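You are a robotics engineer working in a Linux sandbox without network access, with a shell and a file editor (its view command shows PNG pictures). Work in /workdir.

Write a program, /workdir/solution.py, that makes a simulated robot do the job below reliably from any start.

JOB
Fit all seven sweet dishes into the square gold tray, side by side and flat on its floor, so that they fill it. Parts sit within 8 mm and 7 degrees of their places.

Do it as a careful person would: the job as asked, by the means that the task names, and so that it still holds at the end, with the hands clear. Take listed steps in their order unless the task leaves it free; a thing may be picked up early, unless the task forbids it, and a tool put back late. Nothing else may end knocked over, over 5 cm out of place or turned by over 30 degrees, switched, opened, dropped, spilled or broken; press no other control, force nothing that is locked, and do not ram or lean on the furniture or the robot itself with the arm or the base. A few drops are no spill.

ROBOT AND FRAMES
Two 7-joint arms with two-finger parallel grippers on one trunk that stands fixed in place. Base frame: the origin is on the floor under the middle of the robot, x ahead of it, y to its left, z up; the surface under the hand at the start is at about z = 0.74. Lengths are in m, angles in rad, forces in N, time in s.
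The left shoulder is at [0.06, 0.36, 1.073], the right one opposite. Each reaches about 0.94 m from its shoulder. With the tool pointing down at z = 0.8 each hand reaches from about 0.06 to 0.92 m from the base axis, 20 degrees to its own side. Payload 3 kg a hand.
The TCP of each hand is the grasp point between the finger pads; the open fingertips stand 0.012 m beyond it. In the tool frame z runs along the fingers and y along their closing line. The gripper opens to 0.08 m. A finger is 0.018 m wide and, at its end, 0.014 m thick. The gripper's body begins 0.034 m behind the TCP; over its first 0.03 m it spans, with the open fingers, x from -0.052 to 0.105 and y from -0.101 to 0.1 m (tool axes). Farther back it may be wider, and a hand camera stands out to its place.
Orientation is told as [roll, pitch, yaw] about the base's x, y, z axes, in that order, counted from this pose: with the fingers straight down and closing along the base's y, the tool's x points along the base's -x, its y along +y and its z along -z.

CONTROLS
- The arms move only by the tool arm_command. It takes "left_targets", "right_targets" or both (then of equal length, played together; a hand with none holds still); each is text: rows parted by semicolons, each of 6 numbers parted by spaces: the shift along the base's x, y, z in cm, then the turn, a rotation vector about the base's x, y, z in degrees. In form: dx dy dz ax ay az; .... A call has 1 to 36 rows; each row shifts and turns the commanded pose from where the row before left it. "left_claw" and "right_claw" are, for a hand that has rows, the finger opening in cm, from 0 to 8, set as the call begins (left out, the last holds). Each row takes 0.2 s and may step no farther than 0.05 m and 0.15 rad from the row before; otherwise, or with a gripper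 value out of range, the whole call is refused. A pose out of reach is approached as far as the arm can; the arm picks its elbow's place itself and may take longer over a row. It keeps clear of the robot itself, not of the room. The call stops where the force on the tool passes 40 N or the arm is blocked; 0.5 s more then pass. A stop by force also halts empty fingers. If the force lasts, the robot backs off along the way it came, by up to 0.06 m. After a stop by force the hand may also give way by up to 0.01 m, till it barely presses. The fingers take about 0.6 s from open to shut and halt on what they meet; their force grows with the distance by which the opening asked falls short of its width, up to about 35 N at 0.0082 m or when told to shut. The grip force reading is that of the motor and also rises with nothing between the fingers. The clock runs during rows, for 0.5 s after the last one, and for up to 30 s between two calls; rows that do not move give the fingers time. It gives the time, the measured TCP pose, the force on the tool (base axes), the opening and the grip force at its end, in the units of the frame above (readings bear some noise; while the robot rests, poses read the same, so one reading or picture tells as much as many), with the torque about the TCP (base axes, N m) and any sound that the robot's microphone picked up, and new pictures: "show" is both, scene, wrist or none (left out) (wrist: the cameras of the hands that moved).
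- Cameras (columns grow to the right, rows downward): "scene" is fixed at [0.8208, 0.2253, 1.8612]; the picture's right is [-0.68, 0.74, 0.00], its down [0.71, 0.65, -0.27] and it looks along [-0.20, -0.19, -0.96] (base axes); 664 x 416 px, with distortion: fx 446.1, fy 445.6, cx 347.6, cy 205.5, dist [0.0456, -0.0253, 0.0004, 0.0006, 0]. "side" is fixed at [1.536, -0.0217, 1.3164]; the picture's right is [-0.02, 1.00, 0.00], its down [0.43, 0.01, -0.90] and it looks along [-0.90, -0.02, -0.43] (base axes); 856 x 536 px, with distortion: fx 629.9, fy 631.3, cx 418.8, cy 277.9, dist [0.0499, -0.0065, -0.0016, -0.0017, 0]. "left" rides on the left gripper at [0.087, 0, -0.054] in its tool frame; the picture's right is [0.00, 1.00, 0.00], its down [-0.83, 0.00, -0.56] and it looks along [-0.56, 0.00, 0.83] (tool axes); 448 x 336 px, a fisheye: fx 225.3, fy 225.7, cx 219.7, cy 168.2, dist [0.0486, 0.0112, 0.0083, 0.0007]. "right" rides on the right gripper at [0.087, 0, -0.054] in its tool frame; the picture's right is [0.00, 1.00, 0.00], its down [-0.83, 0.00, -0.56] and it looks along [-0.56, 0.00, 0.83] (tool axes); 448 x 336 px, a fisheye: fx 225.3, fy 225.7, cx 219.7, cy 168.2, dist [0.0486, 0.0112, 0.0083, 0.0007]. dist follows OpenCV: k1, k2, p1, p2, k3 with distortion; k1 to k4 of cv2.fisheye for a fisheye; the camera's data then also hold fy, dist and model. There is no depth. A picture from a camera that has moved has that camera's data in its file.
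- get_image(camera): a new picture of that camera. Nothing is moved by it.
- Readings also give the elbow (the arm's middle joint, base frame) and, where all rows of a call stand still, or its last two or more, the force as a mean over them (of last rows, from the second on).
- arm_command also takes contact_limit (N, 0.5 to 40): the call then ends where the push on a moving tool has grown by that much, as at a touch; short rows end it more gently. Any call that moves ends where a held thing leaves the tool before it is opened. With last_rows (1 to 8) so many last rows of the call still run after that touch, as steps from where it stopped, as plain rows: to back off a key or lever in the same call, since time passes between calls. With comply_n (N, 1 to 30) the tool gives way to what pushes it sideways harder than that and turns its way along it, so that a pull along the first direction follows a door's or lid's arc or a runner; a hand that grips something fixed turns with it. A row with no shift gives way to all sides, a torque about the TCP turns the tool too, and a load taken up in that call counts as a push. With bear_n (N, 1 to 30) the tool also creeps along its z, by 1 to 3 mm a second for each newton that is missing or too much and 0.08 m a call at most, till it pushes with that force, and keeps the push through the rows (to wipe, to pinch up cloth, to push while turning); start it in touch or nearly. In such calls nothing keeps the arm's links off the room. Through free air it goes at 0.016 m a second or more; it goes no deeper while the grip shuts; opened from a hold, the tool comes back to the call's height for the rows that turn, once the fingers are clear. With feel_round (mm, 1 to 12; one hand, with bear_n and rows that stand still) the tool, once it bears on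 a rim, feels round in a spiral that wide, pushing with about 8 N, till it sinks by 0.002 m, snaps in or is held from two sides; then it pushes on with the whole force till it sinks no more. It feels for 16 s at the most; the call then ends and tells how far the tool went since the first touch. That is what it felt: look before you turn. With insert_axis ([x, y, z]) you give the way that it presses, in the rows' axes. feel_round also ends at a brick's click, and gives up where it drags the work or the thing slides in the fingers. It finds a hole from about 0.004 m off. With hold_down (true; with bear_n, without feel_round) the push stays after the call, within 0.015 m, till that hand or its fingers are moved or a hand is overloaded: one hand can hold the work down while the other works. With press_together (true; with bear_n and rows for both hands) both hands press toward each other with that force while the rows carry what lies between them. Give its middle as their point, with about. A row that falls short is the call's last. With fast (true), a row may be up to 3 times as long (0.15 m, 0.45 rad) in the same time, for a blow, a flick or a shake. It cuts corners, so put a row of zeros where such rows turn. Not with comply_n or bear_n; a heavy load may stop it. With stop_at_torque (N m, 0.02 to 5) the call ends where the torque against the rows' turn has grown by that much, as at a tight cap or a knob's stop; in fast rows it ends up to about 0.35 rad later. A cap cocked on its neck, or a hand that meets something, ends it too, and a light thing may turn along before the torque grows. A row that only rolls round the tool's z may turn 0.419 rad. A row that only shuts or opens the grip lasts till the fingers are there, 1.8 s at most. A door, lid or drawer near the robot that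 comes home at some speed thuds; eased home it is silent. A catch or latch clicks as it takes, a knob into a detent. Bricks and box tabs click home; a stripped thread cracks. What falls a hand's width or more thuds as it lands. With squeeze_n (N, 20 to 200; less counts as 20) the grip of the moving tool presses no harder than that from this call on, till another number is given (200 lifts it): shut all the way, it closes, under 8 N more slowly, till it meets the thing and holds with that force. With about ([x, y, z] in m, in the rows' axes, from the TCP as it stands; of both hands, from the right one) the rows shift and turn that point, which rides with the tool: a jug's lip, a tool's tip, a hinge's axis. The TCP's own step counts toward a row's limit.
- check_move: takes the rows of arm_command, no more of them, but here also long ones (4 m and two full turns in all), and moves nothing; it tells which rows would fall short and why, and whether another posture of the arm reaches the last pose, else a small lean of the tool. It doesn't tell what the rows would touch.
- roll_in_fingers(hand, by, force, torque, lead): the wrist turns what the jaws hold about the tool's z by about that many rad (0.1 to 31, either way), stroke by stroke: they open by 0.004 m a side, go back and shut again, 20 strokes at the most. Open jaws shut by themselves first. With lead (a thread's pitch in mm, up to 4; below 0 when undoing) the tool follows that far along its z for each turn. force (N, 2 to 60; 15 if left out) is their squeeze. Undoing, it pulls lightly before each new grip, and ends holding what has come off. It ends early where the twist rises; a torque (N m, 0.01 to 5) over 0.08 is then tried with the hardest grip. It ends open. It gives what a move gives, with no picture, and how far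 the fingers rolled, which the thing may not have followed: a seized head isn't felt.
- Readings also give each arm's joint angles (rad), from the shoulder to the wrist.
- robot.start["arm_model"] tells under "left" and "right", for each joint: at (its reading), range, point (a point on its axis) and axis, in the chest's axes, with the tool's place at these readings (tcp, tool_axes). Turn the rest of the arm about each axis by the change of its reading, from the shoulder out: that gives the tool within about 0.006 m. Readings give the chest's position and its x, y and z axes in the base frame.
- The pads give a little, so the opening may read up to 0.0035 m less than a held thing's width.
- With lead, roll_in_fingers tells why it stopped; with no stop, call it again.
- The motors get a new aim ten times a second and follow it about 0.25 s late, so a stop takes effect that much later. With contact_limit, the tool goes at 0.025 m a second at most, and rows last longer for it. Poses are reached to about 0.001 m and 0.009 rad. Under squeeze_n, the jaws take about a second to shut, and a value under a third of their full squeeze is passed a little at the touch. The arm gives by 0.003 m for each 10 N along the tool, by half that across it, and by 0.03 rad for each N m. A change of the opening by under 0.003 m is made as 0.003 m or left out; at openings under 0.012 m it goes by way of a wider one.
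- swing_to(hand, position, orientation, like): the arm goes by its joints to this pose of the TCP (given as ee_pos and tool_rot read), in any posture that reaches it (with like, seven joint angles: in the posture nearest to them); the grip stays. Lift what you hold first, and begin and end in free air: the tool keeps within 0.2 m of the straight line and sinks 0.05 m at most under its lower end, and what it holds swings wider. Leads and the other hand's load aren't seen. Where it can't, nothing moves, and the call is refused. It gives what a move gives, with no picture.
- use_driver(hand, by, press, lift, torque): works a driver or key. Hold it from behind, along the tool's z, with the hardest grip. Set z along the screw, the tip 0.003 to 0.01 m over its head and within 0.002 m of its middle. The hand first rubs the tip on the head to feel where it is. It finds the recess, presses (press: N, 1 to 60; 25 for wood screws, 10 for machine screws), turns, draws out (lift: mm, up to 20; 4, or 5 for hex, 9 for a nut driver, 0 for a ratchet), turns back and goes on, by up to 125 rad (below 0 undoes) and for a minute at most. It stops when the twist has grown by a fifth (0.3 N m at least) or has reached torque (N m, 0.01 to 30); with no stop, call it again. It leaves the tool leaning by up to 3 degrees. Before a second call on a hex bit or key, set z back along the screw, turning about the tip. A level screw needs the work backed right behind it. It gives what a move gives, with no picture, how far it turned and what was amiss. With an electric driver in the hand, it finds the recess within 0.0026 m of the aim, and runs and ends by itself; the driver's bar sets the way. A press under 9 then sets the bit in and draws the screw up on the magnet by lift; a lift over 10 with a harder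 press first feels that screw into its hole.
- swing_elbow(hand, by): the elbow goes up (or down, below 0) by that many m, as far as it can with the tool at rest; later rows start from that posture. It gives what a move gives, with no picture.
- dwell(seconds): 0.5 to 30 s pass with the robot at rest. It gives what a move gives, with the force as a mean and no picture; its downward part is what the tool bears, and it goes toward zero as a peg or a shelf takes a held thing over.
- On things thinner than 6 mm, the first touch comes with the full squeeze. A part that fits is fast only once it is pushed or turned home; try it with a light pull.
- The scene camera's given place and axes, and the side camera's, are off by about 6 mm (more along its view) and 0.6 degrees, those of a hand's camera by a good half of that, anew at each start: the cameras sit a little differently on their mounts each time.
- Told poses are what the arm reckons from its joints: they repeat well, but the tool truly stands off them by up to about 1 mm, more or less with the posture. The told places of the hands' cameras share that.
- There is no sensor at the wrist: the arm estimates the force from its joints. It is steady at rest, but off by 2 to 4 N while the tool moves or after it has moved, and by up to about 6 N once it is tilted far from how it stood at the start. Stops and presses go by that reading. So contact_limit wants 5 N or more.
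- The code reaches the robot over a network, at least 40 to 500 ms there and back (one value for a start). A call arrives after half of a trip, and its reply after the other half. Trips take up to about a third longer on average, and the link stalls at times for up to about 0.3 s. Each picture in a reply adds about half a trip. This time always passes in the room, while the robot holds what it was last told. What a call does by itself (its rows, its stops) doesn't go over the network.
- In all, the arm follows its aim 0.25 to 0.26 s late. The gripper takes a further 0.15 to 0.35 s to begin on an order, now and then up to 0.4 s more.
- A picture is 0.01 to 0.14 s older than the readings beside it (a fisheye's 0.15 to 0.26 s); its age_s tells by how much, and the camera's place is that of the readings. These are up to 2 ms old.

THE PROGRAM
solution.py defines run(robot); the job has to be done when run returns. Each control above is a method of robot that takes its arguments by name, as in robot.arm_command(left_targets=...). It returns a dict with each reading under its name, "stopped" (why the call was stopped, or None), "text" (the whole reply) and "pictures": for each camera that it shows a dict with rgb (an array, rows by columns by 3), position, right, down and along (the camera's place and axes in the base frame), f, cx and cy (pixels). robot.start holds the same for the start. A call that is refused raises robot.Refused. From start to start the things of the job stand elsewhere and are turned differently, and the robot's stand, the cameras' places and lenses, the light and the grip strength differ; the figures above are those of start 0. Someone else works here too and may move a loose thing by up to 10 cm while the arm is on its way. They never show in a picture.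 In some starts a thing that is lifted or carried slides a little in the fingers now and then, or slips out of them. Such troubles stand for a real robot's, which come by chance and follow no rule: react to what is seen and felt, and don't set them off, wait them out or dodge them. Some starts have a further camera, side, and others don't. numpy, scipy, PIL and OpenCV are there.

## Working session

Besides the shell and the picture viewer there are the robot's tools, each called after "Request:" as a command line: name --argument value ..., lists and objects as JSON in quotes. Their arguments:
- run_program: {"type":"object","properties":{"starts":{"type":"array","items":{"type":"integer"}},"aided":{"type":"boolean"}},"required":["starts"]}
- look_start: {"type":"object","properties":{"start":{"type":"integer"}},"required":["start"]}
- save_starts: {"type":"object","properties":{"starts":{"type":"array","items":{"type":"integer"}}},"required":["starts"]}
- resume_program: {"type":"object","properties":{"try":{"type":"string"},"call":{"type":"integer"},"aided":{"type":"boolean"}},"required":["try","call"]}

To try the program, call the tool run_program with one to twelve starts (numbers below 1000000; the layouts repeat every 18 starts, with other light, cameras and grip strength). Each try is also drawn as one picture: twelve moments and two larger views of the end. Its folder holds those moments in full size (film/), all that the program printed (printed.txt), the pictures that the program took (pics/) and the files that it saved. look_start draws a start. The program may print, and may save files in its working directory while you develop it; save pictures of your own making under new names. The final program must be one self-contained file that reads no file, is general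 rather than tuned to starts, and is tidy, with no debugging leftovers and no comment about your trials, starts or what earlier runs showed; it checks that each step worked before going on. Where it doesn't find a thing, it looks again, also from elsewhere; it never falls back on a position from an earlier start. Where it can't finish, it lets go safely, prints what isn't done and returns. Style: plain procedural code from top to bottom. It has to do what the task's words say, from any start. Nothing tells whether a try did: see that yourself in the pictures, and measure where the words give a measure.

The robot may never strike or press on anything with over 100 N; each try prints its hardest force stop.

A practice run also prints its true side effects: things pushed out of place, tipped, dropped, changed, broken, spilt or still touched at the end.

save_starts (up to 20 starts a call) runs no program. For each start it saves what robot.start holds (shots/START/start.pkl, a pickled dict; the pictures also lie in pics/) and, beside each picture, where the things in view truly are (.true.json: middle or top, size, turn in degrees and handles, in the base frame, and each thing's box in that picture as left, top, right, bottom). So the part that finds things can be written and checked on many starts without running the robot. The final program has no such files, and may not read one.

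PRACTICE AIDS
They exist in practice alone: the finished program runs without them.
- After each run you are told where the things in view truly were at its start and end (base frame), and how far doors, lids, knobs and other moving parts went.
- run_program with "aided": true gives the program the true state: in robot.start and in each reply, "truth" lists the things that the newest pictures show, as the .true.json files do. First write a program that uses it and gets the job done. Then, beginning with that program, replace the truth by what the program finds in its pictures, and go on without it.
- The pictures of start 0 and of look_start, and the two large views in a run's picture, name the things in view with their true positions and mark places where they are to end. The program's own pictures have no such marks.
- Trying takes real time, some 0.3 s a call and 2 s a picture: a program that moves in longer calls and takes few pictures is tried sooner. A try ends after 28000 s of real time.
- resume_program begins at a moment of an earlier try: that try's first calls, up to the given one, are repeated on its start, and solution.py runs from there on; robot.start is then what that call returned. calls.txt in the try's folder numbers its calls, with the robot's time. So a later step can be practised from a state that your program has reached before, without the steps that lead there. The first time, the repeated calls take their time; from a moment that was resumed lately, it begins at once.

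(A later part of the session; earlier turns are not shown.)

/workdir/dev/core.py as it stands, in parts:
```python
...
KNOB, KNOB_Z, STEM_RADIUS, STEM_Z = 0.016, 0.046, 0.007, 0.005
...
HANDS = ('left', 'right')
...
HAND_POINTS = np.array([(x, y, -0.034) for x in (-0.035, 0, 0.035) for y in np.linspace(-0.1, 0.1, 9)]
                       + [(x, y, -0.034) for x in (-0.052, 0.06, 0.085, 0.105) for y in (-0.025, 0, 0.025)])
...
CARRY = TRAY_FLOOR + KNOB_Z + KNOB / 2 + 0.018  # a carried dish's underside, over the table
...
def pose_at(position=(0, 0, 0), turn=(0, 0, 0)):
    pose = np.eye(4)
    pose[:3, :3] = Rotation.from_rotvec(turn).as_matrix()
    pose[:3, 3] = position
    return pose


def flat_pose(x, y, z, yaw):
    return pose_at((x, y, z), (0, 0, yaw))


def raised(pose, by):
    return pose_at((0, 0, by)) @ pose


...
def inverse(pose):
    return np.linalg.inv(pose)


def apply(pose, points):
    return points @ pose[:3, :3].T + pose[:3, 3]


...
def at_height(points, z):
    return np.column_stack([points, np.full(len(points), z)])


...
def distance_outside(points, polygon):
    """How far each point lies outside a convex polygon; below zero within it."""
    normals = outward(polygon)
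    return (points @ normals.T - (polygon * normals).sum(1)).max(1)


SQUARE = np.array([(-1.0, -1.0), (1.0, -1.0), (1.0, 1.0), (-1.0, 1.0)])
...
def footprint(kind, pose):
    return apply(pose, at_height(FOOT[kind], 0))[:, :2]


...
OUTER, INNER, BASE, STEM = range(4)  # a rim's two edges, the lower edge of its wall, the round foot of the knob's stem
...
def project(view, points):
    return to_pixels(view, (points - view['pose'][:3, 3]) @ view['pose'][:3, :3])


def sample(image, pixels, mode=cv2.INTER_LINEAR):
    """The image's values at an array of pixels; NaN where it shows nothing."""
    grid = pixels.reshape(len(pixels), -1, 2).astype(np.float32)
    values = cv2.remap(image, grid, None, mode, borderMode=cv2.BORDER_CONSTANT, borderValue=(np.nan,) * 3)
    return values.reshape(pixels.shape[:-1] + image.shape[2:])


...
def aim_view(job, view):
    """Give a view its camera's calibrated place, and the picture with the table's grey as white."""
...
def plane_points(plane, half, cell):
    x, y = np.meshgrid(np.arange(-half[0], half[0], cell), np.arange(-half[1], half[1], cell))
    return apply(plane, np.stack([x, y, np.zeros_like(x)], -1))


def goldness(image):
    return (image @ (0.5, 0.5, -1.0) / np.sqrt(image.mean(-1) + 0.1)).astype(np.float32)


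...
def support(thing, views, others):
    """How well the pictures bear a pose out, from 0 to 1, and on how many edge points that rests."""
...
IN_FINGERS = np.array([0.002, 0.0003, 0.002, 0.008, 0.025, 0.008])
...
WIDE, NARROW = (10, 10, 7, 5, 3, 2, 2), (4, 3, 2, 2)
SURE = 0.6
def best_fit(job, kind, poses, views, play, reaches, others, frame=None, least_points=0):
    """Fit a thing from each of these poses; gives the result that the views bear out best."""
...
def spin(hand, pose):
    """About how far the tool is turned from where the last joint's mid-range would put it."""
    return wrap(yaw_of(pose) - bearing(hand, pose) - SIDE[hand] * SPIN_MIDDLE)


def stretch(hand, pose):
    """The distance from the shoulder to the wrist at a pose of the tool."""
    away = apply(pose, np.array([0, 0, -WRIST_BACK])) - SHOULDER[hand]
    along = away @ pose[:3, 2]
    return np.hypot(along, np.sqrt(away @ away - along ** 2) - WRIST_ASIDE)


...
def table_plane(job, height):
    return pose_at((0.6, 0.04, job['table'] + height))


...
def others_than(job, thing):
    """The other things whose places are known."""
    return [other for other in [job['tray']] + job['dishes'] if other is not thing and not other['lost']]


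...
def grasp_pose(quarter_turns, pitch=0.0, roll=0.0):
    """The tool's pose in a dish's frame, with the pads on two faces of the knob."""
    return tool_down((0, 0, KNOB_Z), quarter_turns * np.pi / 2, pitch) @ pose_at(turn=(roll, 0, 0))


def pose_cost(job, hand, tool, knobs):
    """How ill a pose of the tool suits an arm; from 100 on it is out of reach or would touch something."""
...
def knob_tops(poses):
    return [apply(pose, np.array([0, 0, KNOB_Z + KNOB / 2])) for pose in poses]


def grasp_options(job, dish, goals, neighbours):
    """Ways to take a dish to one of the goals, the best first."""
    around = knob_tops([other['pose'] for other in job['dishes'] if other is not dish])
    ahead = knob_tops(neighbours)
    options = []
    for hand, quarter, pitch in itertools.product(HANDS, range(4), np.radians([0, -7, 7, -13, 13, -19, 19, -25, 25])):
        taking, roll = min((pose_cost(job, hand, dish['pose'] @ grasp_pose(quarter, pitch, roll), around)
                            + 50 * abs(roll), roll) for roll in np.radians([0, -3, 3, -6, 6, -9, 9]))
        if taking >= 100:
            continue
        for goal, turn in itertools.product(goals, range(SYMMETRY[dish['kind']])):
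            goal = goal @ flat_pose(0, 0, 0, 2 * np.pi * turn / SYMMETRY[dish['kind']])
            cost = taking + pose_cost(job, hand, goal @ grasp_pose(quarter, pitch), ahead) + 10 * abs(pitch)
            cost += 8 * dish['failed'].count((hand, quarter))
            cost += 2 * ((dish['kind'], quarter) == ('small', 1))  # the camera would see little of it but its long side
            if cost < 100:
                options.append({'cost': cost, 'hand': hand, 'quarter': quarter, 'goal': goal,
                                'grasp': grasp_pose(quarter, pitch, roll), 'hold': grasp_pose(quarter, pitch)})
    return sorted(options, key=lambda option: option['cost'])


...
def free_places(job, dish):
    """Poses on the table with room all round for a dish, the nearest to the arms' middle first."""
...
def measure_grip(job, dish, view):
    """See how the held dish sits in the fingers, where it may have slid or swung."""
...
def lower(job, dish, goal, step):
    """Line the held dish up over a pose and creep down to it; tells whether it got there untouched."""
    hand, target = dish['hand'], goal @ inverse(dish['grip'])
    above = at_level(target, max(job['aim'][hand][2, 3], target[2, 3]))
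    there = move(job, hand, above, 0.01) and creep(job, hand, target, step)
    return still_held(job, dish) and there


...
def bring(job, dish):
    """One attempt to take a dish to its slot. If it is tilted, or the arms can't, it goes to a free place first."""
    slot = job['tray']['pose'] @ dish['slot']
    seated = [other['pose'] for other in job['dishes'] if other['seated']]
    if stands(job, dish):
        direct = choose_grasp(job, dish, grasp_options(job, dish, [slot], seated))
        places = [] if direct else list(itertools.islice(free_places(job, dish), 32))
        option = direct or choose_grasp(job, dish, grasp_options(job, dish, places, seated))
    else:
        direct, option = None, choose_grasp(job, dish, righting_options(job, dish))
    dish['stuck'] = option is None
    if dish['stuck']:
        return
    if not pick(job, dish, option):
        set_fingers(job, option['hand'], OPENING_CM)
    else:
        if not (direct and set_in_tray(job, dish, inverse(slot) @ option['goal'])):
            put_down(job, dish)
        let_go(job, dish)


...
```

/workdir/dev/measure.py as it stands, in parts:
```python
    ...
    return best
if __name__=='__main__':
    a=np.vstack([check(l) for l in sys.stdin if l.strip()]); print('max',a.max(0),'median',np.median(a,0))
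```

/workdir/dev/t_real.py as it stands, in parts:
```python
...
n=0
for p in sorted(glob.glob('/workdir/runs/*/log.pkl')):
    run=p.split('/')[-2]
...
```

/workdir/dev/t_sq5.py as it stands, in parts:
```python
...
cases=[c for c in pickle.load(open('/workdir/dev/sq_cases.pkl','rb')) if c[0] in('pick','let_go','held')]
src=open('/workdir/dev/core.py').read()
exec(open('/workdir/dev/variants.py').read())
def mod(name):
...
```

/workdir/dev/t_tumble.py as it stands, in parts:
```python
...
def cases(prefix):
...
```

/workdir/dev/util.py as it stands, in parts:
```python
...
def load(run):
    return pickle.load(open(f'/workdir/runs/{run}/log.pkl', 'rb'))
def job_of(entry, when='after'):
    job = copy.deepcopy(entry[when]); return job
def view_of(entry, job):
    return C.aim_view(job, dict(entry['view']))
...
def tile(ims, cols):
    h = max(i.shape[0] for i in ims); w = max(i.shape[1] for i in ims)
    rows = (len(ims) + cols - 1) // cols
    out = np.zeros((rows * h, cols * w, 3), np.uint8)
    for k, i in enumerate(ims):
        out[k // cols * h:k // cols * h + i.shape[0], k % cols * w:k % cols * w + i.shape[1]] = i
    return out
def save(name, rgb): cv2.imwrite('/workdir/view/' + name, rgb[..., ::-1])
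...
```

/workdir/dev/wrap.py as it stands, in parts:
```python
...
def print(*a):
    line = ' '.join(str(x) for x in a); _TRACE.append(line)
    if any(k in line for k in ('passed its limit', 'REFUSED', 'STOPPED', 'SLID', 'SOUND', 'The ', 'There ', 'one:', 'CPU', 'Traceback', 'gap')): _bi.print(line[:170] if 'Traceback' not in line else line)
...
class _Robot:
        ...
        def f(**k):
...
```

```bash
cd /workdir/dev; cat > variants.py <<'E'
OLD=src[src.index("def measure_grip"):src.index("def lower(")]
def mg(first='NARROW',few=30,need=(0.6,0.6),doubt=(0.85,0.7),margin=(0.1,0.1),up=9):
    return f'''def measure_grip(job, dish, view):
    tool, others = view['tool'], others_than(job, dish)
    best = best_fit(job, dish['kind'], [tool @ dish['grip']], [view], IN_FINGERS, {first}, others, tool)
    if best['points'] < {few}: return
    for doubt, need, margin, slide, swings in (({doubt[0]}, {need[0]}, {margin[0]}, 0.0015, [0]), ({doubt[1]}, {need[1]}, {margin[1]}, 0.006, np.radians(range(-24, 25, 8)))):
        if best['support'] < doubt:
            poses = [tool @ pose_at((x, 0, z), (0, swing, 0)) @ dish['grip']
                     for x, z, swing in itertools.product((-slide, 0, slide), (-slide, 0, slide), swings)]
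            slid = best_fit(job, dish['kind'], poses, [view], IN_FINGERS, WIDE, others, tool, least_points=30)
            if slid['support'] > max(need, best['support'] + margin):
                sunk = (apply(inverse(tool) @ slid['pose'], np.array([0, 0, KNOB_Z])) - apply(dish['grip'], np.array([0, 0, KNOB_Z])))[2]
                if sunk > -{up}: best = slid
    if best['support'] > SURE:
        dish.update(pose=best['pose'], grip=inverse(tool) @ best['pose'])


'''
GR=("| silhouette & close_by & (slant < 6)","| (role == OUTER) & close_by & (slant < 6)")
VAR={'v0':[],
'A':[(OLD,mg())],
'B':[(OLD,mg(up=0.003))],
'C':[(OLD,mg(up=0.003,need=(0.6,0.8)))],
'D':[(OLD,mg(up=0.003,need=(0.6,0.8))),GR],
'E':[(OLD,mg(need=(0.8,0.8),margin=(0.1,0.2))),GR],
}
E
cat > t_held.py <<'E'
import sys, pickle, types, numpy as np, cv2, warnings, copy
from multiprocessing import Pool
warnings.simplefilter('ignore'); cv2.setNumThreads(1)
from core import apply
allc=pickle.load(open('/workdir/dev/held_cases.pkl','rb')); cases=[]; good={}
for run,i,job,k,vw,after,mid,c in allc:
    d=job['dishes'][k]
    if np.linalg.norm(apply(vw['tool']@d['grip'],mid)-c)<0.005: good[run,k]=d['grip']
    if (run,k) in good and np.linalg.norm(apply(vw['tool']@good[run,k],mid)-c)<0.006: cases.append((run,i,job,k,vw,good[run,k],mid,c))
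src=open('/workdir/dev/core.py').read()
exec(open('/workdir/dev/variants.py').read())
def mod(name):
    s=src
    for a,b in VAR[name]:
        assert a in s,(name,a); s=s.replace(a,b)
    m=types.ModuleType(name); exec(s,m.__dict__); return m
def one(arg):
    n,size=arg; run,i,job,k,vw,grip,mid,c=cases[n]; C=M
    job=copy.deepcopy(job); d=job['dishes'][k]
    for x in [job['tray']]+job['dishes']: x.setdefault('lost',False)
    v=C.aim_view(job,dict(vw)); rnd=np.random.default_rng(n)
    d['grip']=C.inverse(C.pose_at((size*rnd.normal(0,0.0003),0,size*rnd.uniform(0,0.001)),(0,size*rnd.uniform(-0.03,0.03),0)))@grip
    C.measure_grip(job,d,v); e=1000*(apply(v['tool']@d['grip'],mid)-c)
    return run,i,d['kind'],np.hypot(*e[:2]),abs(e[2])
for name in sys.argv[1:]:
    M=mod(name); print(name,len(cases))
    for size,step in ((0,1),(2,4),(6,12)):
        with Pool(2) as p: R=p.map(one,[(n,size) for n in range(0,len(cases),step)],4)
        A=np.array([r[3:] for r in R])
        print('  slide',size,'n',len(R),'xy',np.percentile(A[:,0],[50,95,99,100]).round(1),'z',np.percentile(A[:,1],[50,99,100]).round(1),'>3.2mm:',(A[:,0]>3.2).sum(),[(r[0][-6:],r[1],r[2],round(r[3],1)) for r in R if r[3]>3.2][:6] if size==0 else '',flush=True)
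E
time OMP_NUM_THREADS=1 timeout 570 python3 t_held.py v0 C D
```

```text
v0 1078
  slide 0 n 1078 xy [ 0.8  1.8  3.4 20.1] z [0.5 3.6 6.5] >3.2mm: 14 [('tart20', 111, 'small', np.float64(3.3)), ('art214', 47, 'small', np.float64(18.9)), ('art214', 48, 'small', np.float64(17.3)), ('art214', 49, 'small', np.float64(3.6)), ('art214', 50, 'small', np.float64(18.4)), ('art214', 51, 'small', np.float64(16.6))]
  slide 2 n 270 xy [ 0.8  1.8  8.1 19.8] z [0.6 3.2 7. ] >3.2mm: 5 
  slide 6 n 90 xy [1.  2.1 2.8 5.6] z [1.  5.  5.1] >3.2mm: 1 
C 1078
  slide 0 n 1078 xy [0.8 1.9 2.8 3.8] z [0.5 3.1 5.3] >3.2mm: 3 [('tart20', 111, 'small', np.float64(3.3)), ('art214', 47, 'small', np.float64(3.8)), ('art214', 56, 'small', np.float64(3.3))]
  slide 2 n 270 xy [0.8 1.8 2.5 5.4] z [0.6 2.9 3.6] >3.2mm: 2 
  slide 6 n 90 xy [1.  2.1 2.7 4. ] z [0.9 4.3 5. ] >3.2mm: 1 
D 1078
  slide 0 n 1078 xy [0.8 1.9 3.  4. ] z [0.5 3.1 5.3] >3.2mm: 9 [('tart20', 111, 'small', np.float64(3.3)), ('art214', 47, 'small', np.float64(4.0)), ('art214', 48, 'small', np.float64(3.5)), ('art214', 50, 'small', np.float64(3.8)), ('art214', 51, 'small', np.float64(3.5)), ('art214', 53, 'small', np.float64(3.7))]
  slide 2 n 270 xy [0.8 1.8 2.5 5.6] z [0.6 2.9 3.6] >3.2mm: 2 
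  slide 6 n 90 xy [1.  2.1 2.7 4. ] z [0.9 4.3 5. ] >3.2mm: 1 
real	2m6.633s
user	3m51.973s
sys	0m7.789s
```

```bash
cd /workdir/dev; cat >> variants.py <<'E'
VAR['C2']=[(OLD,mg(need=(0.6,0.8)))]
VAR['C3']=[(OLD,mg(need=(0.8,0.8)))]
VAR['C4']=[(OLD,mg(need=(0.75,0.75),up=0.003))]
VAR['C5']=[(OLD,mg(need=(0.8,0.8),up=0.003))]
E
sed -i "s/round(r\[3\],1)/round(float(r[3]),1)/" t_held.py; time OMP_NUM_THREADS=1 timeout 570 python3 t_held.py C2 C3 C4 C5
```

```text
C2 1078
  slide 0 n 1078 xy [0.8 1.8 2.8 3.8] z [0.5 3.  5.3] >3.2mm: 3 [('tart20', 111, 'small', 3.3), ('art214', 47, 'small', 3.8), ('art214', 56, 'small', 3.3)]
  slide 2 n 270 xy [0.8 1.8 2.5 5.4] z [0.6 2.9 3.6] >3.2mm: 2 
  slide 6 n 90 xy [1.  2.1 2.7 4. ] z [0.9 4.3 5. ] >3.2mm: 1 
C3 1078
  slide 0 n 1078 xy [0.8 1.8 2.8 3.8] z [0.5 3.  4.1] >3.2mm: 3 [('tart20', 111, 'small', 3.3), ('art214', 47, 'small', 3.8), ('art214', 56, 'small', 3.3)]
  slide 2 n 270 xy [0.8 1.8 2.5 5.4] z [0.6 2.9 3.6] >3.2mm: 2 
  slide 6 n 90 xy [1.  2.1 2.7 4. ] z [0.9 4.3 5. ] >3.2mm: 1 
C4 1078
  slide 0 n 1078 xy [0.8 1.9 2.8 3.8] z [0.5 3.  5.3] >3.2mm: 3 [('tart20', 111, 'small', 3.3), ('art214', 47, 'small', 3.8), ('art214', 56, 'small', 3.3)]
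  slide 2 n 270 xy [0.8 1.8 2.5 5.4] z [0.6 2.9 3.6] >3.2mm: 2 
  slide 6 n 90 xy [1.  2.1 2.7 4. ] z [0.9 4.3 5. ] >3.2mm: 1 
C5 1078
  slide 0 n 1078 xy [0.8 1.8 2.8 3.8] z [0.5 3.  4.1] >3.2mm: 3 [('tart20', 111, 'small', 3.3), ('art214', 47, 'small', 3.8), ('art214', 56, 'small', 3.3)]
  slide 2 n 270 xy [0.8 1.8 2.5 5.4] z [0.6 2.9 3.6] >3.2mm: 2 
  slide 6 n 90 xy [1.  2.1 2.7 4. ] z [0.9 4.3 5. ] >3.2mm: 1 
real	3m0.161s
user	5m24.832s
sys	0m11.497s
```

```bash
cd /workdir; python3 - <<'E'
s=open('dev/core.py').read()
old=s[s.index("def measure_grip"):s.index("def lower(")]
new='''def measure_grip(job, dish, view):
    """See how the held dish sits in the fingers. Only a clearly better fit counts as a large slide or swing."""
    tool, others = view['tool'], others_than(job, dish)
    best = best_fit(job, dish['kind'], [tool @ dish['grip']], [view], IN_FINGERS, NARROW, others, tool)
    if best['points'] < 30:
        return
    for doubt, slide, swings in ((0.85, 0.0015, [0]), (0.7, 0.006, np.radians(range(-24, 25, 8)))):
        if best['support'] < doubt:
            poses = [tool @ pose_at((x, 0, z), (0, swing, 0)) @ dish['grip']
                     for x, z, swing in itertools.product((-slide, 0, slide), (-slide, 0, slide), swings)]
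            slid = best_fit(job, dish['kind'], poses, [view], IN_FINGERS, WIDE, others, tool, least_points=30)
            best = slid if slid['support'] > max(best['support'] + 0.1, 0.8) else best
    if best['support'] > SURE:
        dish.update(pose=best['pose'], grip=inverse(tool) @ best['pose'])


'''
open('dev/core.py','w').write(s.replace(old,new))
E
cd dev; cat > t_vis.py <<'E'
from util import *
from core import *
import warnings; warnings.simplefilter('ignore')
cases=pickle.load(open('held_cases.pkl','rb'))
run,i,job,k,vw,after,mid,c=cases[300]; v=aim_view(job,dict(vw))
for kind in ('small','square','medium','slanted'):
    for q in range(4):
        print(kind,q,[support({'kind':kind,'pose':v['tool']@inverse(grasp_pose(q,np.radians(p)))},[v],[])[1] for p in (-25,-19,-13,-7,0,7,13,19,25)])
E
python3 t_vis.py; cat ../runs/02[23]*/trace.txt | grep choose_grasp | grep -o "[a-z]* options.*pitch -\?[0-9]*" | awk '{print $1,$6,$10}' | grep -v " 0$" | sort | uniq -c
```

```text
small 0 [55, 64, 63, 62, 59, 55, 52, 50, 49]
small 1 [15, 14, 40, 78, 77, 75, 72, 72, 68]
small 2 [41, 64, 63, 62, 61, 57, 53, 51, 50]
small 3 [35, 78, 78, 74, 73, 68, 61, 50, 46]
square 0 [54, 114, 120, 130, 124, 120, 117, 110, 107]
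square 1 [54, 114, 120, 130, 124, 120, 117, 110, 107]
square 2 [54, 114, 120, 130, 124, 120, 117, 110, 107]
square 3 [54, 114, 120, 130, 124, 120, 117, 110, 107]
medium 0 [93, 107, 104, 103, 104, 102, 108, 115, 108]
medium 1 [33, 32, 113, 111, 136, 134, 130, 134, 135]
medium 2 [95, 107, 105, 103, 106, 102, 110, 117, 108]
medium 3 [79, 121, 131, 129, 138, 133, 129, 125, 120]
slanted 0 [96, 100, 98, 94, 93, 91, 103, 101, 92]
slanted 1 [38, 56, 123, 121, 139, 135, 133, 129, 127]
slanted 2 [96, 100, 98, 94, 93, 91, 103, 101, 92]
slanted 3 [38, 56, 123, 121, 139, 135, 133, 129, 127]
      2 slanted 3.0 -7
      1 small 1.0 -25
      1 small 3.0 -7
      1 square 0.0 -13
```

```bash
cd /workdir; python3 - <<'E'
s=open('dev/core.py').read()
def rep(a,b):
    global s
    assert s.count(a)==1,a; s=s.replace(a,b)
rep('''def grasp_options(job, dish, goals, neighbours):
''','''PITCHES = (0, -7, 7, -13, 13, 19, 25)  # of the hand on a knob, in degrees
BLIND_PITCHES = (-19, -25)  # the camera sees the rim edge-on, too badly to set the dish in the tray


def grasp_options(job, dish, goals, neighbours, pitches=PITCHES):
''')
rep("itertools.product(HANDS, range(4), np.radians([0, -7, 7, -13, 13, -19, 19, -25, 25])):","itertools.product(HANDS, range(4), np.radians(pitches)):")
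rep("grasp_options(job, dish, places, seated))","grasp_options(job, dish, places, seated, PITCHES + BLIND_PITCHES))")
open('dev/core.py','w').write(s)
E
awk 'length>120' dev/core.py; cat dev/core.py dev/wrap.py > solution.py; python3 -c "import solution"
```

```text
(no output)
```

Request:
run_program --starts '[214,205,52,70,48,49,50,51]' --aided true

```text
start 214: the program ran to its end; ended at 438 s after 257 calls; force stops 0; side effects: none; picture: runs/024_start214/film.png
truly, at the start (base frame, m): gold sweet tray middle [0.638, 0.044, 0.751], turned 99.0 degrees; large teal dish middle [0.623, 0.264, 0.767], turned 0.0 degrees; large teal dish middle [0.546, -0.205, 0.767], turned 154.0 degrees; cream dish middle [0.529, -0.434, 0.767], turned 178.0 degrees; slanted blue dish middle [0.769, -0.291, 0.767], turned -52.0 degrees; small pink dish middle [0.731, 0.438, 0.767], turned -125.0 degrees; square yellow dish middle [0.621, 0.479, 0.767], turned -170.0 degrees; small pink dish middle [0.372, 0.386, 0.767], turned -142.0 degrees
truly, at the end (base frame, m): gold sweet tray middle [0.638, 0.044, 0.751], turned 99.0 degrees; large teal dish middle [0.629, 0.101, 0.775], turned -171.0 degrees; large teal dish middle [0.58, 0.036, 0.775], turned -81.0 degrees; cream dish middle [0.732, -0.026, 0.775], turned -127.0 degrees; slanted blue dish middle [0.623, -0.044, 0.775], turned 9.0 degrees; small pink dish middle [0.713, 0.112, 0.775], turned 99.0 degrees; square yellow dish middle [0.692, 0.052, 0.775], turned 54.0 degrees; small pink dish middle [0.641, 0.014, 0.775], turned 9.0 degrees
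The large dish slipped out of the fingers.
The slanted dish slipped out of the fingers.
The small dish slipped out of the fingers.
Done: all seven dishes lie flat in the tray, side by side.
CPU 39 s elbow (-0.3792, 190.9)

start 205: the program ran to its end; ended at 370 s after 210 calls; force stops 0; side effects: none; picture: runs/024_start205/film.png
truly, at the start (base frame, m): gold sweet tray middle [0.677, 0.056, 0.751], turned -101.0 degrees; large teal dish middle [0.643, 0.305, 0.767], turned 7.0 degrees; large teal dish middle [0.751, -0.174, 0.767], turned 177.0 degrees; cream dish middle [0.582, -0.358, 0.767], turned 74.0 degrees; slanted blue dish middle [0.811, -0.325, 0.767], turned -117.0 degrees; small pink dish middle [0.641, 0.452, 0.767], turned 35.0 degrees; square yellow dish middle [0.511, 0.53, 0.767], turned 69.0 degrees; small pink dish middle [0.366, 0.262, 0.767], turned 103.0 degrees
truly, at the end (base frame, m): gold sweet tray middle [0.677, 0.056, 0.751], turned -101.0 degrees; large teal dish middle [0.687, 0.113, 0.775], turned 169.0 degrees; large teal dish middle [0.621, 0.068, 0.775], turned -101.0 degrees; cream dish middle [0.742, -0.041, 0.775], turned -146.0 degrees; slanted blue dish middle [0.634, -0.021, 0.775], turned -11.0 degrees; small pink dish middle [0.771, 0.097, 0.775], turned 79.0 degrees; square yellow dish middle [0.732, 0.047, 0.775], turned -146.0 degrees; small pink dish middle [0.672, 0.029, 0.775], turned -11.0 degrees
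The large dish is no longer seen where it was.
    grip small 0.94 n 72 starts 1 d [0.3 0.4 0.9] [-0.3 -1.4  0.1] SLID
Done: all seven dishes lie flat in the tray, side by side.
CPU 38 s elbow (-0.3521, 183.7)

start 52: the program ran to its end; ended at 349 s after 205 calls; force stops 0; side effects: none; picture: runs/024_start52/film.png
truly, at the start (base frame, m): gold sweet tray middle [0.638, 0.044, 0.751], turned 99.0 degrees; large teal dish middle [0.624, 0.264, 0.767], turned 0.0 degrees; large teal dish middle [0.546, -0.205, 0.767], turned 154.0 degrees; cream dish middle [0.529, -0.434, 0.767], turned 178.0 degrees; slanted blue dish middle [0.769, -0.291, 0.767], turned -52.0 degrees; small pink dish middle [0.731, 0.438, 0.767], turned -126.0 degrees; square yellow dish middle [0.621, 0.479, 0.767], turned -170.0 degrees; small pink dish middle [0.372, 0.386, 0.767], turned -142.0 degrees
truly, at the end (base frame, m): gold sweet tray middle [0.638, 0.044, 0.751], turned 99.0 degrees; large teal dish middle [0.629, 0.101, 0.775], turned -171.0 degrees; large teal dish middle [0.581, 0.035, 0.775], turned -81.0 degrees; cream dish middle [0.733, -0.024, 0.775], turned -126.0 degrees; slanted blue dish middle [0.624, -0.044, 0.775], turned 9.0 degrees; small pink dish middle [0.714, 0.112, 0.775], turned 99.0 degrees; square yellow dish middle [0.692, 0.052, 0.775], turned 54.0 degrees; small pink dish middle [0.642, 0.014, 0.775], turned 10.0 degrees
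Done: all seven dishes lie flat in the tray, side by side.
CPU 30 s elbow (-0.3781, 161.3)

start 70: the program ran to its end; ended at 400 s after 208 calls; force stops 0; side effects: none; picture: runs/024_start70/film.png
truly, at the start (base frame, m): gold sweet tray middle [0.638, 0.044, 0.751], turned 99.0 degrees; large teal dish middle [0.623, 0.264, 0.767], turned 0.0 degrees; large teal dish middle [0.546, -0.205, 0.767], turned 154.0 degrees; cream dish middle [0.529, -0.434, 0.767], turned 178.0 degrees; slanted blue dish middle [0.769, -0.291, 0.767], turned -52.0 degrees; small pink dish middle [0.731, 0.438, 0.767], turned -125.0 degrees; square yellow dish middle [0.621, 0.479, 0.767], turned -170.0 degrees; small pink dish middle [0.372, 0.386, 0.767], turned -142.0 degrees
truly, at the end (base frame, m): gold sweet tray middle [0.638, 0.044, 0.751], turned 99.0 degrees; large teal dish middle [0.629, 0.101, 0.775], turned -172.0 degrees; large teal dish middle [0.581, 0.036, 0.775], turned -81.0 degrees; cream dish middle [0.732, -0.025, 0.775], turned -127.0 degrees; slanted blue dish middle [0.623, -0.043, 0.775], turned 8.0 degrees; small pink dish middle [0.712, 0.111, 0.775], turned 98.0 degrees; square yellow dish middle [0.691, 0.053, 0.775], turned 53.0 degrees; small pink dish middle [0.641, 0.014, 0.775], turned 9.0 degrees
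The large dish is no longer seen where it was.
Done: all seven dishes lie flat in the tray, side by side.
CPU 32 s elbow (-0.3789, 204.4)

start 48: the program ran to its end; ended at 342 s after 183 calls; force stops 0; side effects: none; picture: runs/024_start48/film.png
truly, at the start (base frame, m): gold sweet tray middle [0.639, 0.046, 0.751], turned -174.0 degrees; large teal dish middle [0.656, 0.256, 0.767], turned 2.0 degrees; large teal dish middle [0.641, -0.174, 0.767], turned -2.0 degrees; cream dish middle [0.59, -0.362, 0.767], turned 73.0 degrees; slanted blue dish middle [0.874, -0.168, 0.767], turned -131.0 degrees; small pink dish middle [0.799, 0.372, 0.767], turned 102.0 degrees; square yellow dish middle [0.537, 0.52, 0.767], turned -41.0 degrees; small pink dish middle [0.544, 0.361, 0.767], turned -3.0 degrees
truly, at the end (base frame, m): gold sweet tray middle [0.639, 0.046, 0.751], turned -174.0 degrees; large teal dish middle [0.635, 0.103, 0.775], turned -174.0 degrees; large teal dish middle [0.697, 0.048, 0.775], turned 96.0 degrees; cream dish middle [0.566, -0.046, 0.775], turned 141.0 degrees; slanted blue dish middle [0.553, 0.065, 0.775], turned 96.0 degrees; small pink dish middle [0.799, 0.372, 0.767], turned 102.0 degrees; square yellow dish middle [0.643, -0.009, 0.775], turned -129.0 degrees; small pink dish middle [0.609, 0.046, 0.775], turned -84.0 degrees
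The large dish slipped out of the fingers.
best_place 0.3s large gap 1.8 mm
best_place 0.3s large gap 1.7 mm
Not done: the small dish could not be reached. Dishes not in their places: small.
CPU 34 s elbow (-0.3511, 29.3)

start 49: the program ran to its end; ended at 344 s after 199 calls; force stops 0; side effects: none; picture: runs/024_start49/film.png
truly, at the start (base frame, m): gold sweet tray middle [0.666, -0.023, 0.751], turned -90.0 degrees; large teal dish middle [0.52, 0.18, 0.767], turned -9.0 degrees; large teal dish middle [0.541, -0.281, 0.767], turned 172.0 degrees; cream dish middle [0.637, -0.45, 0.767], turned -139.0 degrees; slanted blue dish middle [0.843, -0.247, 0.767], turned -100.0 degrees; small pink dish middle [0.75, 0.239, 0.767], turned 74.0 degrees; square yellow dish middle [0.69, 0.416, 0.767], turned -92.0 degrees; small pink dish middle [0.52, 0.352, 0.767], turned 114.0 degrees
truly, at the end (base frame, m): gold sweet tray middle [0.666, -0.023, 0.751], turned -90.0 degrees; large teal dish middle [0.667, 0.034, 0.775], turned 180.0 degrees; large teal dish middle [0.608, -0.022, 0.775], turned -90.0 degrees; cream dish middle [0.749, -0.106, 0.775], turned -135.0 degrees; slanted blue dish middle [0.639, -0.106, 0.775], turned 0.0 degrees; small pink dish middle [0.664, -0.052, 0.775], turned 0.0 degrees; square yellow dish middle [0.722, -0.024, 0.775], turned 135.0 degrees; small pink dish middle [0.751, 0.031, 0.775], turned 90.0 degrees
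    grip small 0.89 n 58 starts 1 d [ 0.3  0.3 -1.6] [-0.2 -0.   0.1] SLID
Done: all seven dishes lie flat in the tray, side by side.
CPU 28 s elbow (-0.372, 170.9)

start 50: the program ran to its end; ended at 365 s after 227 calls; force stops 0; side effects: none; picture: runs/024_start50/film.png
truly, at the start (base frame, m): gold sweet tray middle [0.658, -0.002, 0.751], turned -83.0 degrees; large teal dish middle [0.667, 0.228, 0.767], turned 0.0 degrees; large teal dish middle [0.673, -0.209, 0.767], turned 179.0 degrees; cream dish middle [0.359, -0.28, 0.767], turned 113.0 degrees; slanted blue dish middle [0.802, -0.366, 0.767], turned -150.0 degrees; small pink dish middle [0.756, 0.351, 0.767], turned 52.0 degrees; square yellow dish middle [0.507, 0.423, 0.767], turned 167.0 degrees; small pink dish middle [0.447, 0.159, 0.767], turned -37.0 degrees
truly, at the end (base frame, m): gold sweet tray middle [0.658, -0.002, 0.751], turned -83.0 degrees; large teal dish middle [0.65, 0.055, 0.775], turned -173.0 degrees; large teal dish middle [0.601, -0.009, 0.775], turned -82.0 degrees; cream dish middle [0.751, -0.074, 0.775], turned -127.0 degrees; slanted blue dish middle [0.642, -0.087, 0.775], turned -173.0 degrees; small pink dish middle [0.735, 0.066, 0.775], turned 98.0 degrees; square yellow dish middle [0.714, 0.006, 0.775], turned 52.0 degrees; small pink dish middle [0.664, -0.029, 0.775], turned 7.0 degrees
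The square dish is no longer seen in its place in the tray.
Done: all seven dishes lie flat in the tray, side by side.
CPU 32 s elbow (-0.3511, 25.5)

start 51: the program ran to its end; ended at 416 s after 212 calls; force stops 0; side effects: none; picture: runs/024_start51/film.png
truly, at the start (base frame, m): gold sweet tray middle [0.653, -0.002, 0.751], turned 94.0 degrees; large teal dish middle [0.684, 0.221, 0.767], turned 16.0 degrees; large teal dish middle [0.644, -0.203, 0.767], turned 178.0 degrees; cream dish middle [0.408, -0.33, 0.767], turned 87.0 degrees; slanted blue dish middle [0.687, -0.376, 0.767], turned 71.0 degrees; small pink dish middle [0.618, 0.399, 0.767], turned -13.0 degrees; square yellow dish middle [0.47, 0.457, 0.767], turned -175.0 degrees; small pink dish middle [0.328, 0.291, 0.767], turned -149.0 degrees; sweet set carton middle [0.9, 0.42, 0.79], turned -87.0 degrees
truly, at the end (base frame, m): gold sweet tray middle [0.653, -0.002, 0.751], turned 94.0 degrees; large teal dish middle [0.65, 0.055, 0.775], turned -176.0 degrees; large teal dish middle [0.596, -0.004, 0.775], turned -86.0 degrees; cream dish middle [0.742, -0.08, 0.775], turned -131.0 degrees; slanted blue dish middle [0.631, -0.088, 0.775], turned -177.0 degrees; small pink dish middle [0.653, -0.032, 0.775], turned 4.0 degrees; square yellow dish middle [0.708, 0.0, 0.775], turned 49.0 degrees; small pink dish middle [0.734, 0.059, 0.775], turned 94.0 degrees
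The square dish slipped out of the fingers.
Done: all seven dishes lie flat in the tray, side by side.
CPU 33 s elbow (-0.357, 186.3)
```

```bash
cd /workdir; tail -26 runs/024_start48/trace.txt | cut -c1-150 | uniq -c | head -12; grep -B7 -A9 "The square dish is no" runs/024_start50/trace.txt | cut -c1-140; cd dev; cat > t_48.py <<'E'
from util import *
from core import *
L=load('024_start48'); job=job_of(L[-1],'after'); d=[d for d in job['dishes'] if not d['seated']][0]
seated=[o['pose'] for o in job['dishes'] if o['seated']]; slot=job['tray']['pose']@d['slot']
print(len(grasp_options(job,d,[slot],seated,PITCHES+BLIND_PITCHES)))
places=list(itertools.islice(free_places(job,d),32)); print(len(places),len(grasp_options(job,d,places,seated,PITCHES+BLIND_PITCHES)))
around=knob_tops([o['pose'] for o in job['dishes'] if o is not d])
for q in range(4):
    for p in (0,-13,-25,13):
        out=[]
        for r in (-9,0,9):
            t=d['pose']@grasp_pose(q,np.radians(p),np.radians(r)); pts=apply(t,HAND_POINTS)
            out.append('c%.0f st%.3f spin%.2f clear%.3f'%(pose_cost(job,'left',t,around),max(stretch('left',x) for x in (t,raised(t,CARRY))),spin('left',t),np.linalg.norm(pts[:,None,:2]-job['obstacles'],axis=2).min()))
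        print(q,p,out)
im=np.full((500,500,3),255,np.uint8); f=lambda p:(int(250-(p[1]-0.42)*1000),int(250-(p[0]-0.85)*1000))
for o in job['obstacles']: cv2.circle(im,f(o),2,(255,0,0),-1)
for o in footprint('small',d['pose']): cv2.circle(im,f(o),2,(0,0,255),-1)
c=[t for e in L for t in e['truth'] or [] if 'carton' in t['name']]; print(c[:1])
if c:
    for s in SQUARE: cv2.circle(im,f(apply(flat_pose(*c[0]['centre'],np.radians(c[0]['yaw'])),np.array([*(s*c[0]['size'][:2]/2),0]))),4,(0,160,0),-1)
save('a.png',tile([im,L[1]['view']['rgb'],L[14]['view']['rgb']],3))
E
python3 t_48.py
```

```text
      2 choose_grasp 0.0s small options 0 None
      1 bring 0.2s === small seated False lost False (0.8070 0.3744 0.7397 yaw 101.4 tilt 0.0)
      2 choose_grasp 0.0s small options 0 None
      1 bring 0.2s === small seated False lost False (0.8070 0.3744 0.7397 yaw 101.4 tilt 0.0)
      2 choose_grasp 0.0s small options 0 None
      1 bring 0.2s === small seated False lost False (0.8070 0.3744 0.7397 yaw 101.4 tilt 0.0)
      2 choose_grasp 0.0s small options 0 None
      1 bring 0.2s === small seated False lost False (0.8070 0.3744 0.7397 yaw 101.4 tilt 0.0)
      2 choose_grasp 0.0s small options 0 None
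      1 bring 0.2s === small seated False lost False (0.8070 0.3744 0.7397 yaw 101.4 tilt 0.0)
      2 choose_grasp 0.0s small options 0 None
      1 bring 0.2s === small seated False lost False (0.8070 0.3744 0.7397 yaw 101.4 tilt 0.0)
  move left t 281.0 ok err [-0.2  0.6 -0.2] 0.24 deg at [0.4414, 0.1517, 0.7855] F [1.7, 1.3, 0.2] w 0.0317 
  look 46 look_while_lowering left t 286.5
    grip small 1.00 n 70 starts 1 d [-0.5  0.3  0.2] [-0.1 -0.5 -0.1] 
  move left t 291.1 ok err [0.1 0.1 0.1] 0.21 deg at [0.6615, -0.0382, 0.826] F [0.9, 1.3, -0.7] w 0.0158 
  look 47 look_while_lowering left t 291.1
    grip small 1.00 n 70 starts 1 d [ 0.3 -0.  -0.2] [-0.   0.1  0.1] 
    confirm square False 0.41 n 121 d [0. 0. 0.] -0.0
The square dish is no longer seen in its place in the tray.
  look 48 put_down left t 296.4
    grip small 1.00 n 71 starts 1 d [ 0.8 -0.  -0.8] [-0.  -0.3  0. ] 
  move left t 304.4 ok err [ 0.2 -0.1  0.6] 0.29 deg at [0.4849, 0.0146, 0.7852] F [1.1, 1.2, 1.2] w 0.0158 
put_down 0.2s small
  look 49 let_go left t 306.9
    confirm small True 1.00 n 108 d [-0.3 -0.3  0. ] 0.3
    tray shift [1.  0.2]
bring 1.0s === small seated False lost False (0.4845 0.0145 0.7398 yaw 90.0 tilt 0.0)
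  look 50 views_of left t 312.5
0
32 0
0 0 ['c111 st0.696 spin2.54 clear0.003', 'c111 st0.664 spin2.54 clear0.002', 'c110 st0.636 spin2.54 clear0.003']
0 -13 ['c111 st0.706 spin2.57 clear0.004', 'c111 st0.674 spin2.54 clear0.001', 'c109 st0.645 spin2.50 clear0.004']
0 -25 ['c100 st0.718 spin2.60 clear0.004', 'c110 st0.686 spin2.54 clear0.003', 'c111 st0.656 spin2.47 clear0.002']
0 13 ['c109 st0.689 spin2.50 clear0.005', 'c109 st0.658 spin2.54 clear0.005', 'c111 st0.630 spin2.57 clear0.003']
1 0 ['c108 st0.659 spin-2.18 clear0.005', 'c108 st0.664 spin-2.18 clear0.005', 'c109 st0.670 spin-2.18 clear0.003']
1 -13 ['c110 st0.705 spin-2.14 clear0.004', 'c111 st0.710 spin-2.18 clear0.003', 'c100 st0.716 spin-2.21 clear0.003']
1 -25 ['c100 st0.750 spin-2.11 clear0.002', 'c100 st0.756 spin-2.18 clear0.003', 'c100 st0.762 spin-2.24 clear0.003']
1 13 ['c109 st0.621 spin-2.21 clear0.004', 'c110 st0.624 spin-2.18 clear0.002', 'c109 st0.631 spin-2.14 clear0.004']
2 0 ['c109 st0.636 spin-0.61 clear0.003', 'c109 st0.664 spin-0.61 clear0.002', 'c109 st0.696 spin-0.61 clear0.003']
2 -13 ['c109 st0.630 spin-0.57 clear0.003', 'c108 st0.658 spin-0.61 clear0.005', 'c108 st0.689 spin-0.64 clear0.005']
2 -25 ['c109 st0.629 spin-0.54 clear0.003', 'c109 st0.656 spin-0.61 clear0.003', 'c108 st0.688 spin-0.67 clear0.004']
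2 13 ['c108 st0.645 spin-0.64 clear0.004', 'c110 st0.674 spin-0.61 clear0.001', 'c109 st0.706 spin-0.57 clear0.004']
3 0 ['c109 st0.670 spin0.97 clear0.003', 'c109 st0.664 spin0.97 clear0.003', 'c108 st0.659 spin0.97 clear0.005']
3 -13 ['c109 st0.631 spin1.00 clear0.002', 'c109 st0.624 spin0.97 clear0.003', 'c109 st0.621 spin0.93 clear0.003']
3 -25 ['c108 st0.602 spin1.03 clear0.004', 'c107 st0.597 spin0.97 clear0.007', 'c106 st0.594 spin0.90 clear0.009']
3 13 ['c100 st0.716 spin0.93 clear0.003', 'c110 st0.710 spin0.97 clear0.003', 'c110 st0.705 spin1.00 clear0.004']
[{'name': 'sweet set carton', 'centre': [0.95, 0.47, 0.79], 'size': [0.27, 0.16, 0.1], 'yaw': -87.0, 'tilt': 0, 'foot_top_z': [0.74, 0.84]}]
```

View /workdir/view/a.png

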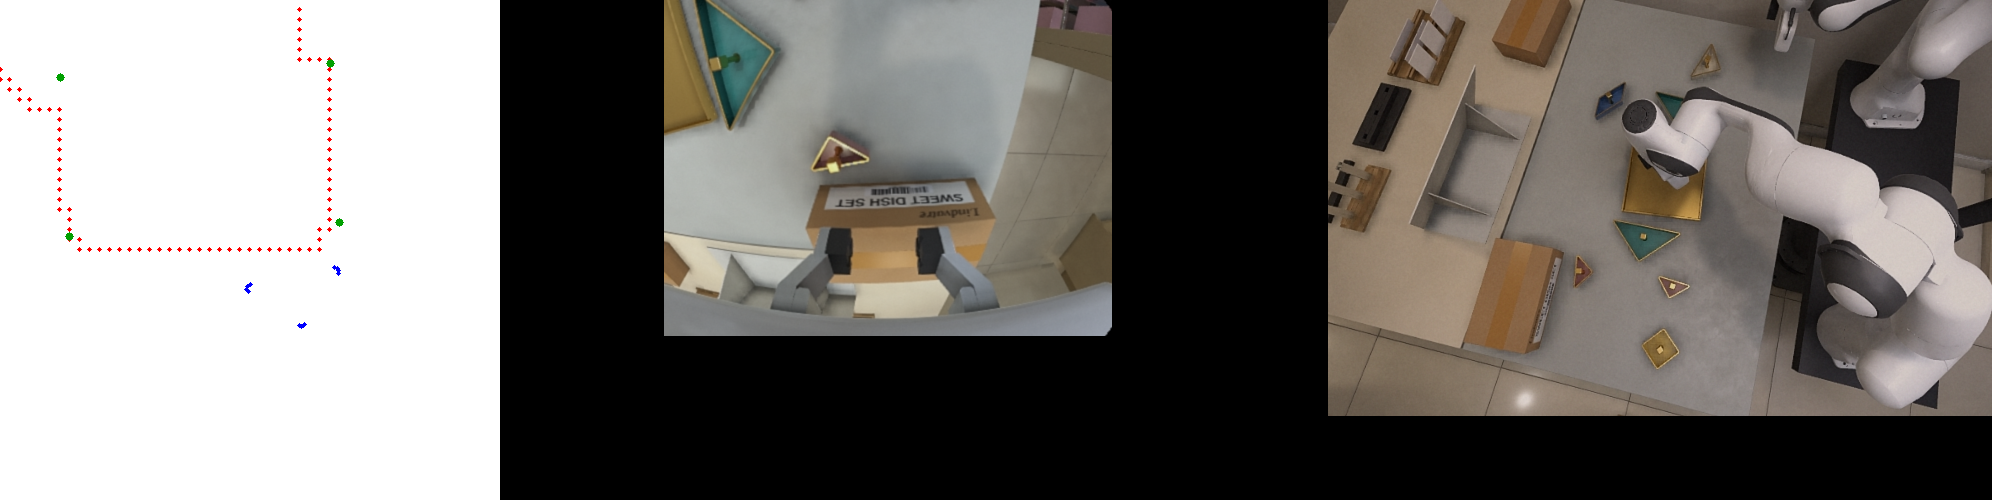

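```bash
cd /workdir/dev; cat > t_obst3.py <<'E'
from util import *
from core import *
import glob, warnings; warnings.simplefilter('ignore')
from multiprocessing import Pool
cv2.setNumThreads(1)
def new_obstacles(job, views):
    def filled(height):
        points = plane_points(table_plane(job, height), (0.5, 0.8), 0.01)
        golds = np.array([sample(goldness(view['image']), project(view, points)) for view in views])
        solid = np.isfinite(golds).any(0) & (np.nan_to_num(golds, nan=1).min(0) > 0.12)
        return points[..., :2], cv2.morphologyEx(solid.astype(np.uint8), cv2.MORPH_CLOSE, np.ones((3, 3), np.uint8))
    (points, high), (_, low) = filled(0.09), filled(0.0)
    solid = cv2.morphologyEx(high, cv2.MORPH_OPEN, np.ones((7, 7), np.uint8)) & low
    places = points[solid > cv2.erode(solid, np.ones((3, 3), np.uint8))]
    return places[distance_outside(places, footprint('tray', job['tray']['pose'])) > 0.04]
def one(p):
    run=p.split('/')[-2]; L=load(run)
    ks=[i for i,e in enumerate(L) if e['who']=='survey']
    c=[t for e in L for t in e['truth'] or [] if 'carton' in t['name']]
    if not ks or not c: return None
    k=ks[-1]; job=job_of(L[k+1],'before'); c=c[0]
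    for x in [job['tray']]+job['dishes']: x.setdefault('lost',False); x['failed']=[]
    job.setdefault('middle',0.0)
    views=[view_of(e,job) for e in L[k-14:k+1]]
    box=apply(flat_pose(*c['centre'],np.radians(c['yaw'])),at_height(SQUARE*c['size'][:2]/2,0))[:,:2]
    out=[]; im=np.full((230,330,3),255,np.uint8); f=lambda p:(int(165-(p[1]-c['centre'][1])*800),int(90-(p[0]-c['centre'][0])*800))
    cv2.polylines(im,[np.array([f(b) for b in box])],True,(0,160,0))
    for fn,col in ((find_obstacles,(255,0,0)),(new_obstacles,(0,0,255))):
        job['obstacles']=o=fn(job,views); worst=(0,1,'')
        for q in o: cv2.circle(im,f(q),2 if fn is find_obstacles else 1,col,-1)
        for d in job['dishes']:
            if distance_outside(d['pose'][None,:2,3],box)[0]>0.16: continue
            opts=grasp_options(job,d,[job['tray']['pose']@d['slot']],[])
            if not opts: worst=(99,1,d['kind']); continue
            pts=apply(d['pose']@opts[0]['grasp'],HAND_POINTS); cl=distance_outside(pts[pts[:,2]<0.845,:2],box).min()
            worst=(max(worst[0],opts[0]['cost']),min(worst[1],cl),d['kind'])
        out.append('cost %4.1f clear %4.0f'%(worst[0],1000*worst[1]))
    cv2.putText(im,run,(2,225),0,0.45,(0,0,0))
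    return run,out,im
if __name__=='__main__':
    with Pool(2) as p: R=[r for r in p.map(one,[p for p in sorted(glob.glob('/workdir/runs/*/log.pkl')) if p.split('/')[-2][:3] in('013','014','016','017','018','022','023','024')]) if r]
    for r in R:
        if any(float(o.split()[1])>3 or float(o.split()[3])<20 for o in r[1]): print(r[0],*r[1],sep=' | ')
    print(len(R)); save('a.png',tile([r[2] for r in R[-25:]],5))
E
OMP_NUM_THREADS=1 python3 t_obst3.py
```

```text
013_start1 | cost  2.1 clear   22 | cost  0.5 clear   -1
013_start10 | cost  8.2 clear   42 | cost  3.6 clear   39
013_start11 | cost 10.5 clear   32 | cost 10.4 clear   21
013_start14 | cost  3.4 clear   19 | cost  0.5 clear   19
013_start16 | cost  8.8 clear    9 | cost  0.5 clear   -5
013_start4 | cost  5.5 clear   36 | cost  3.5 clear   36
013_start5 | cost 99.0 clear 1000 | cost  0.4 clear    9
013_start8 | cost  3.6 clear   47 | cost  3.6 clear   47
013_start9 | cost  5.8 clear   24 | cost  1.7 clear   20
014_start19 | cost  2.2 clear   23 | cost  0.5 clear    0
014_start20 | cost 15.9 clear   13 | cost 14.7 clear   13
014_start21 | cost  1.0 clear   19 | cost  0.4 clear   19
014_start22 | cost  4.6 clear   35 | cost  2.4 clear  -11
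014_start23 | cost 12.7 clear   20 | cost  0.4 clear    8
014_start24 | cost  2.2 clear   35 | cost  2.1 clear    8
016_start26 | cost  3.6 clear   46 | cost  3.6 clear   46
016_start27 | cost 99.0 clear 1000 | cost  0.5 clear  -30
016_start28 | cost  4.2 clear   50 | cost  3.6 clear    1
016_start29 | cost 10.5 clear   32 | cost  7.3 clear   -7
016_start30 | cost  3.6 clear   14 | cost  2.9 clear   14
017_start32 | cost  7.0 clear   19 | cost  0.4 clear   20
017_start34 | cost 12.3 clear    7 | cost  0.5 clear   -3
017_start35 | cost  3.2 clear   21 | cost  1.2 clear   21
017_start37 | cost  0.8 clear   23 | cost  0.4 clear   -0
017_start38 | cost 14.6 clear   14 | cost 12.9 clear    9
017_start39 | cost  0.4 clear   18 | cost  0.4 clear   18
018_start104 | cost  7.1 clear   19 | cost  0.4 clear   19
018_start106 | cost  5.2 clear    7 | cost  0.5 clear   -3
022_start214 | cost 99.0 clear 1000 | cost  0.7 clear   -3
022_start224 | cost  3.6 clear   47 | cost  3.6 clear   47
023_start212 | cost  1.3 clear   19 | cost  0.5 clear   19
023_start224 | cost  3.6 clear   47 | cost  3.6 clear   47
023_start40 | cost  7.8 clear   35 | cost  2.2 clear  -10
023_start41 | cost  5.3 clear   16 | cost  0.4 clear    8
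023_start42 | cost  3.2 clear   33 | cost  2.2 clear    9
023_start44 | cost  3.6 clear   47 | cost  3.6 clear   47
023_start45 | cost  1.2 clear   19 | cost  0.4 clear  -30
023_start46 | cost  3.7 clear   39 | cost  3.7 clear    1
023_start47 | cost 10.4 clear   32 | cost 10.4 clear   22
024_start214 | cost 99.0 clear 1000 | cost  0.7 clear   -3
024_start48 | cost 99.0 clear 1000 | cost  3.0 clear   13
024_start50 | cost  3.5 clear   19 | cost  0.5 clear   19
024_start52 | cost 99.0 clear 1000 | cost  0.7 clear   -4
024_start70 | cost  8.4 clear   11 | cost  0.5 clear   -3
59
```

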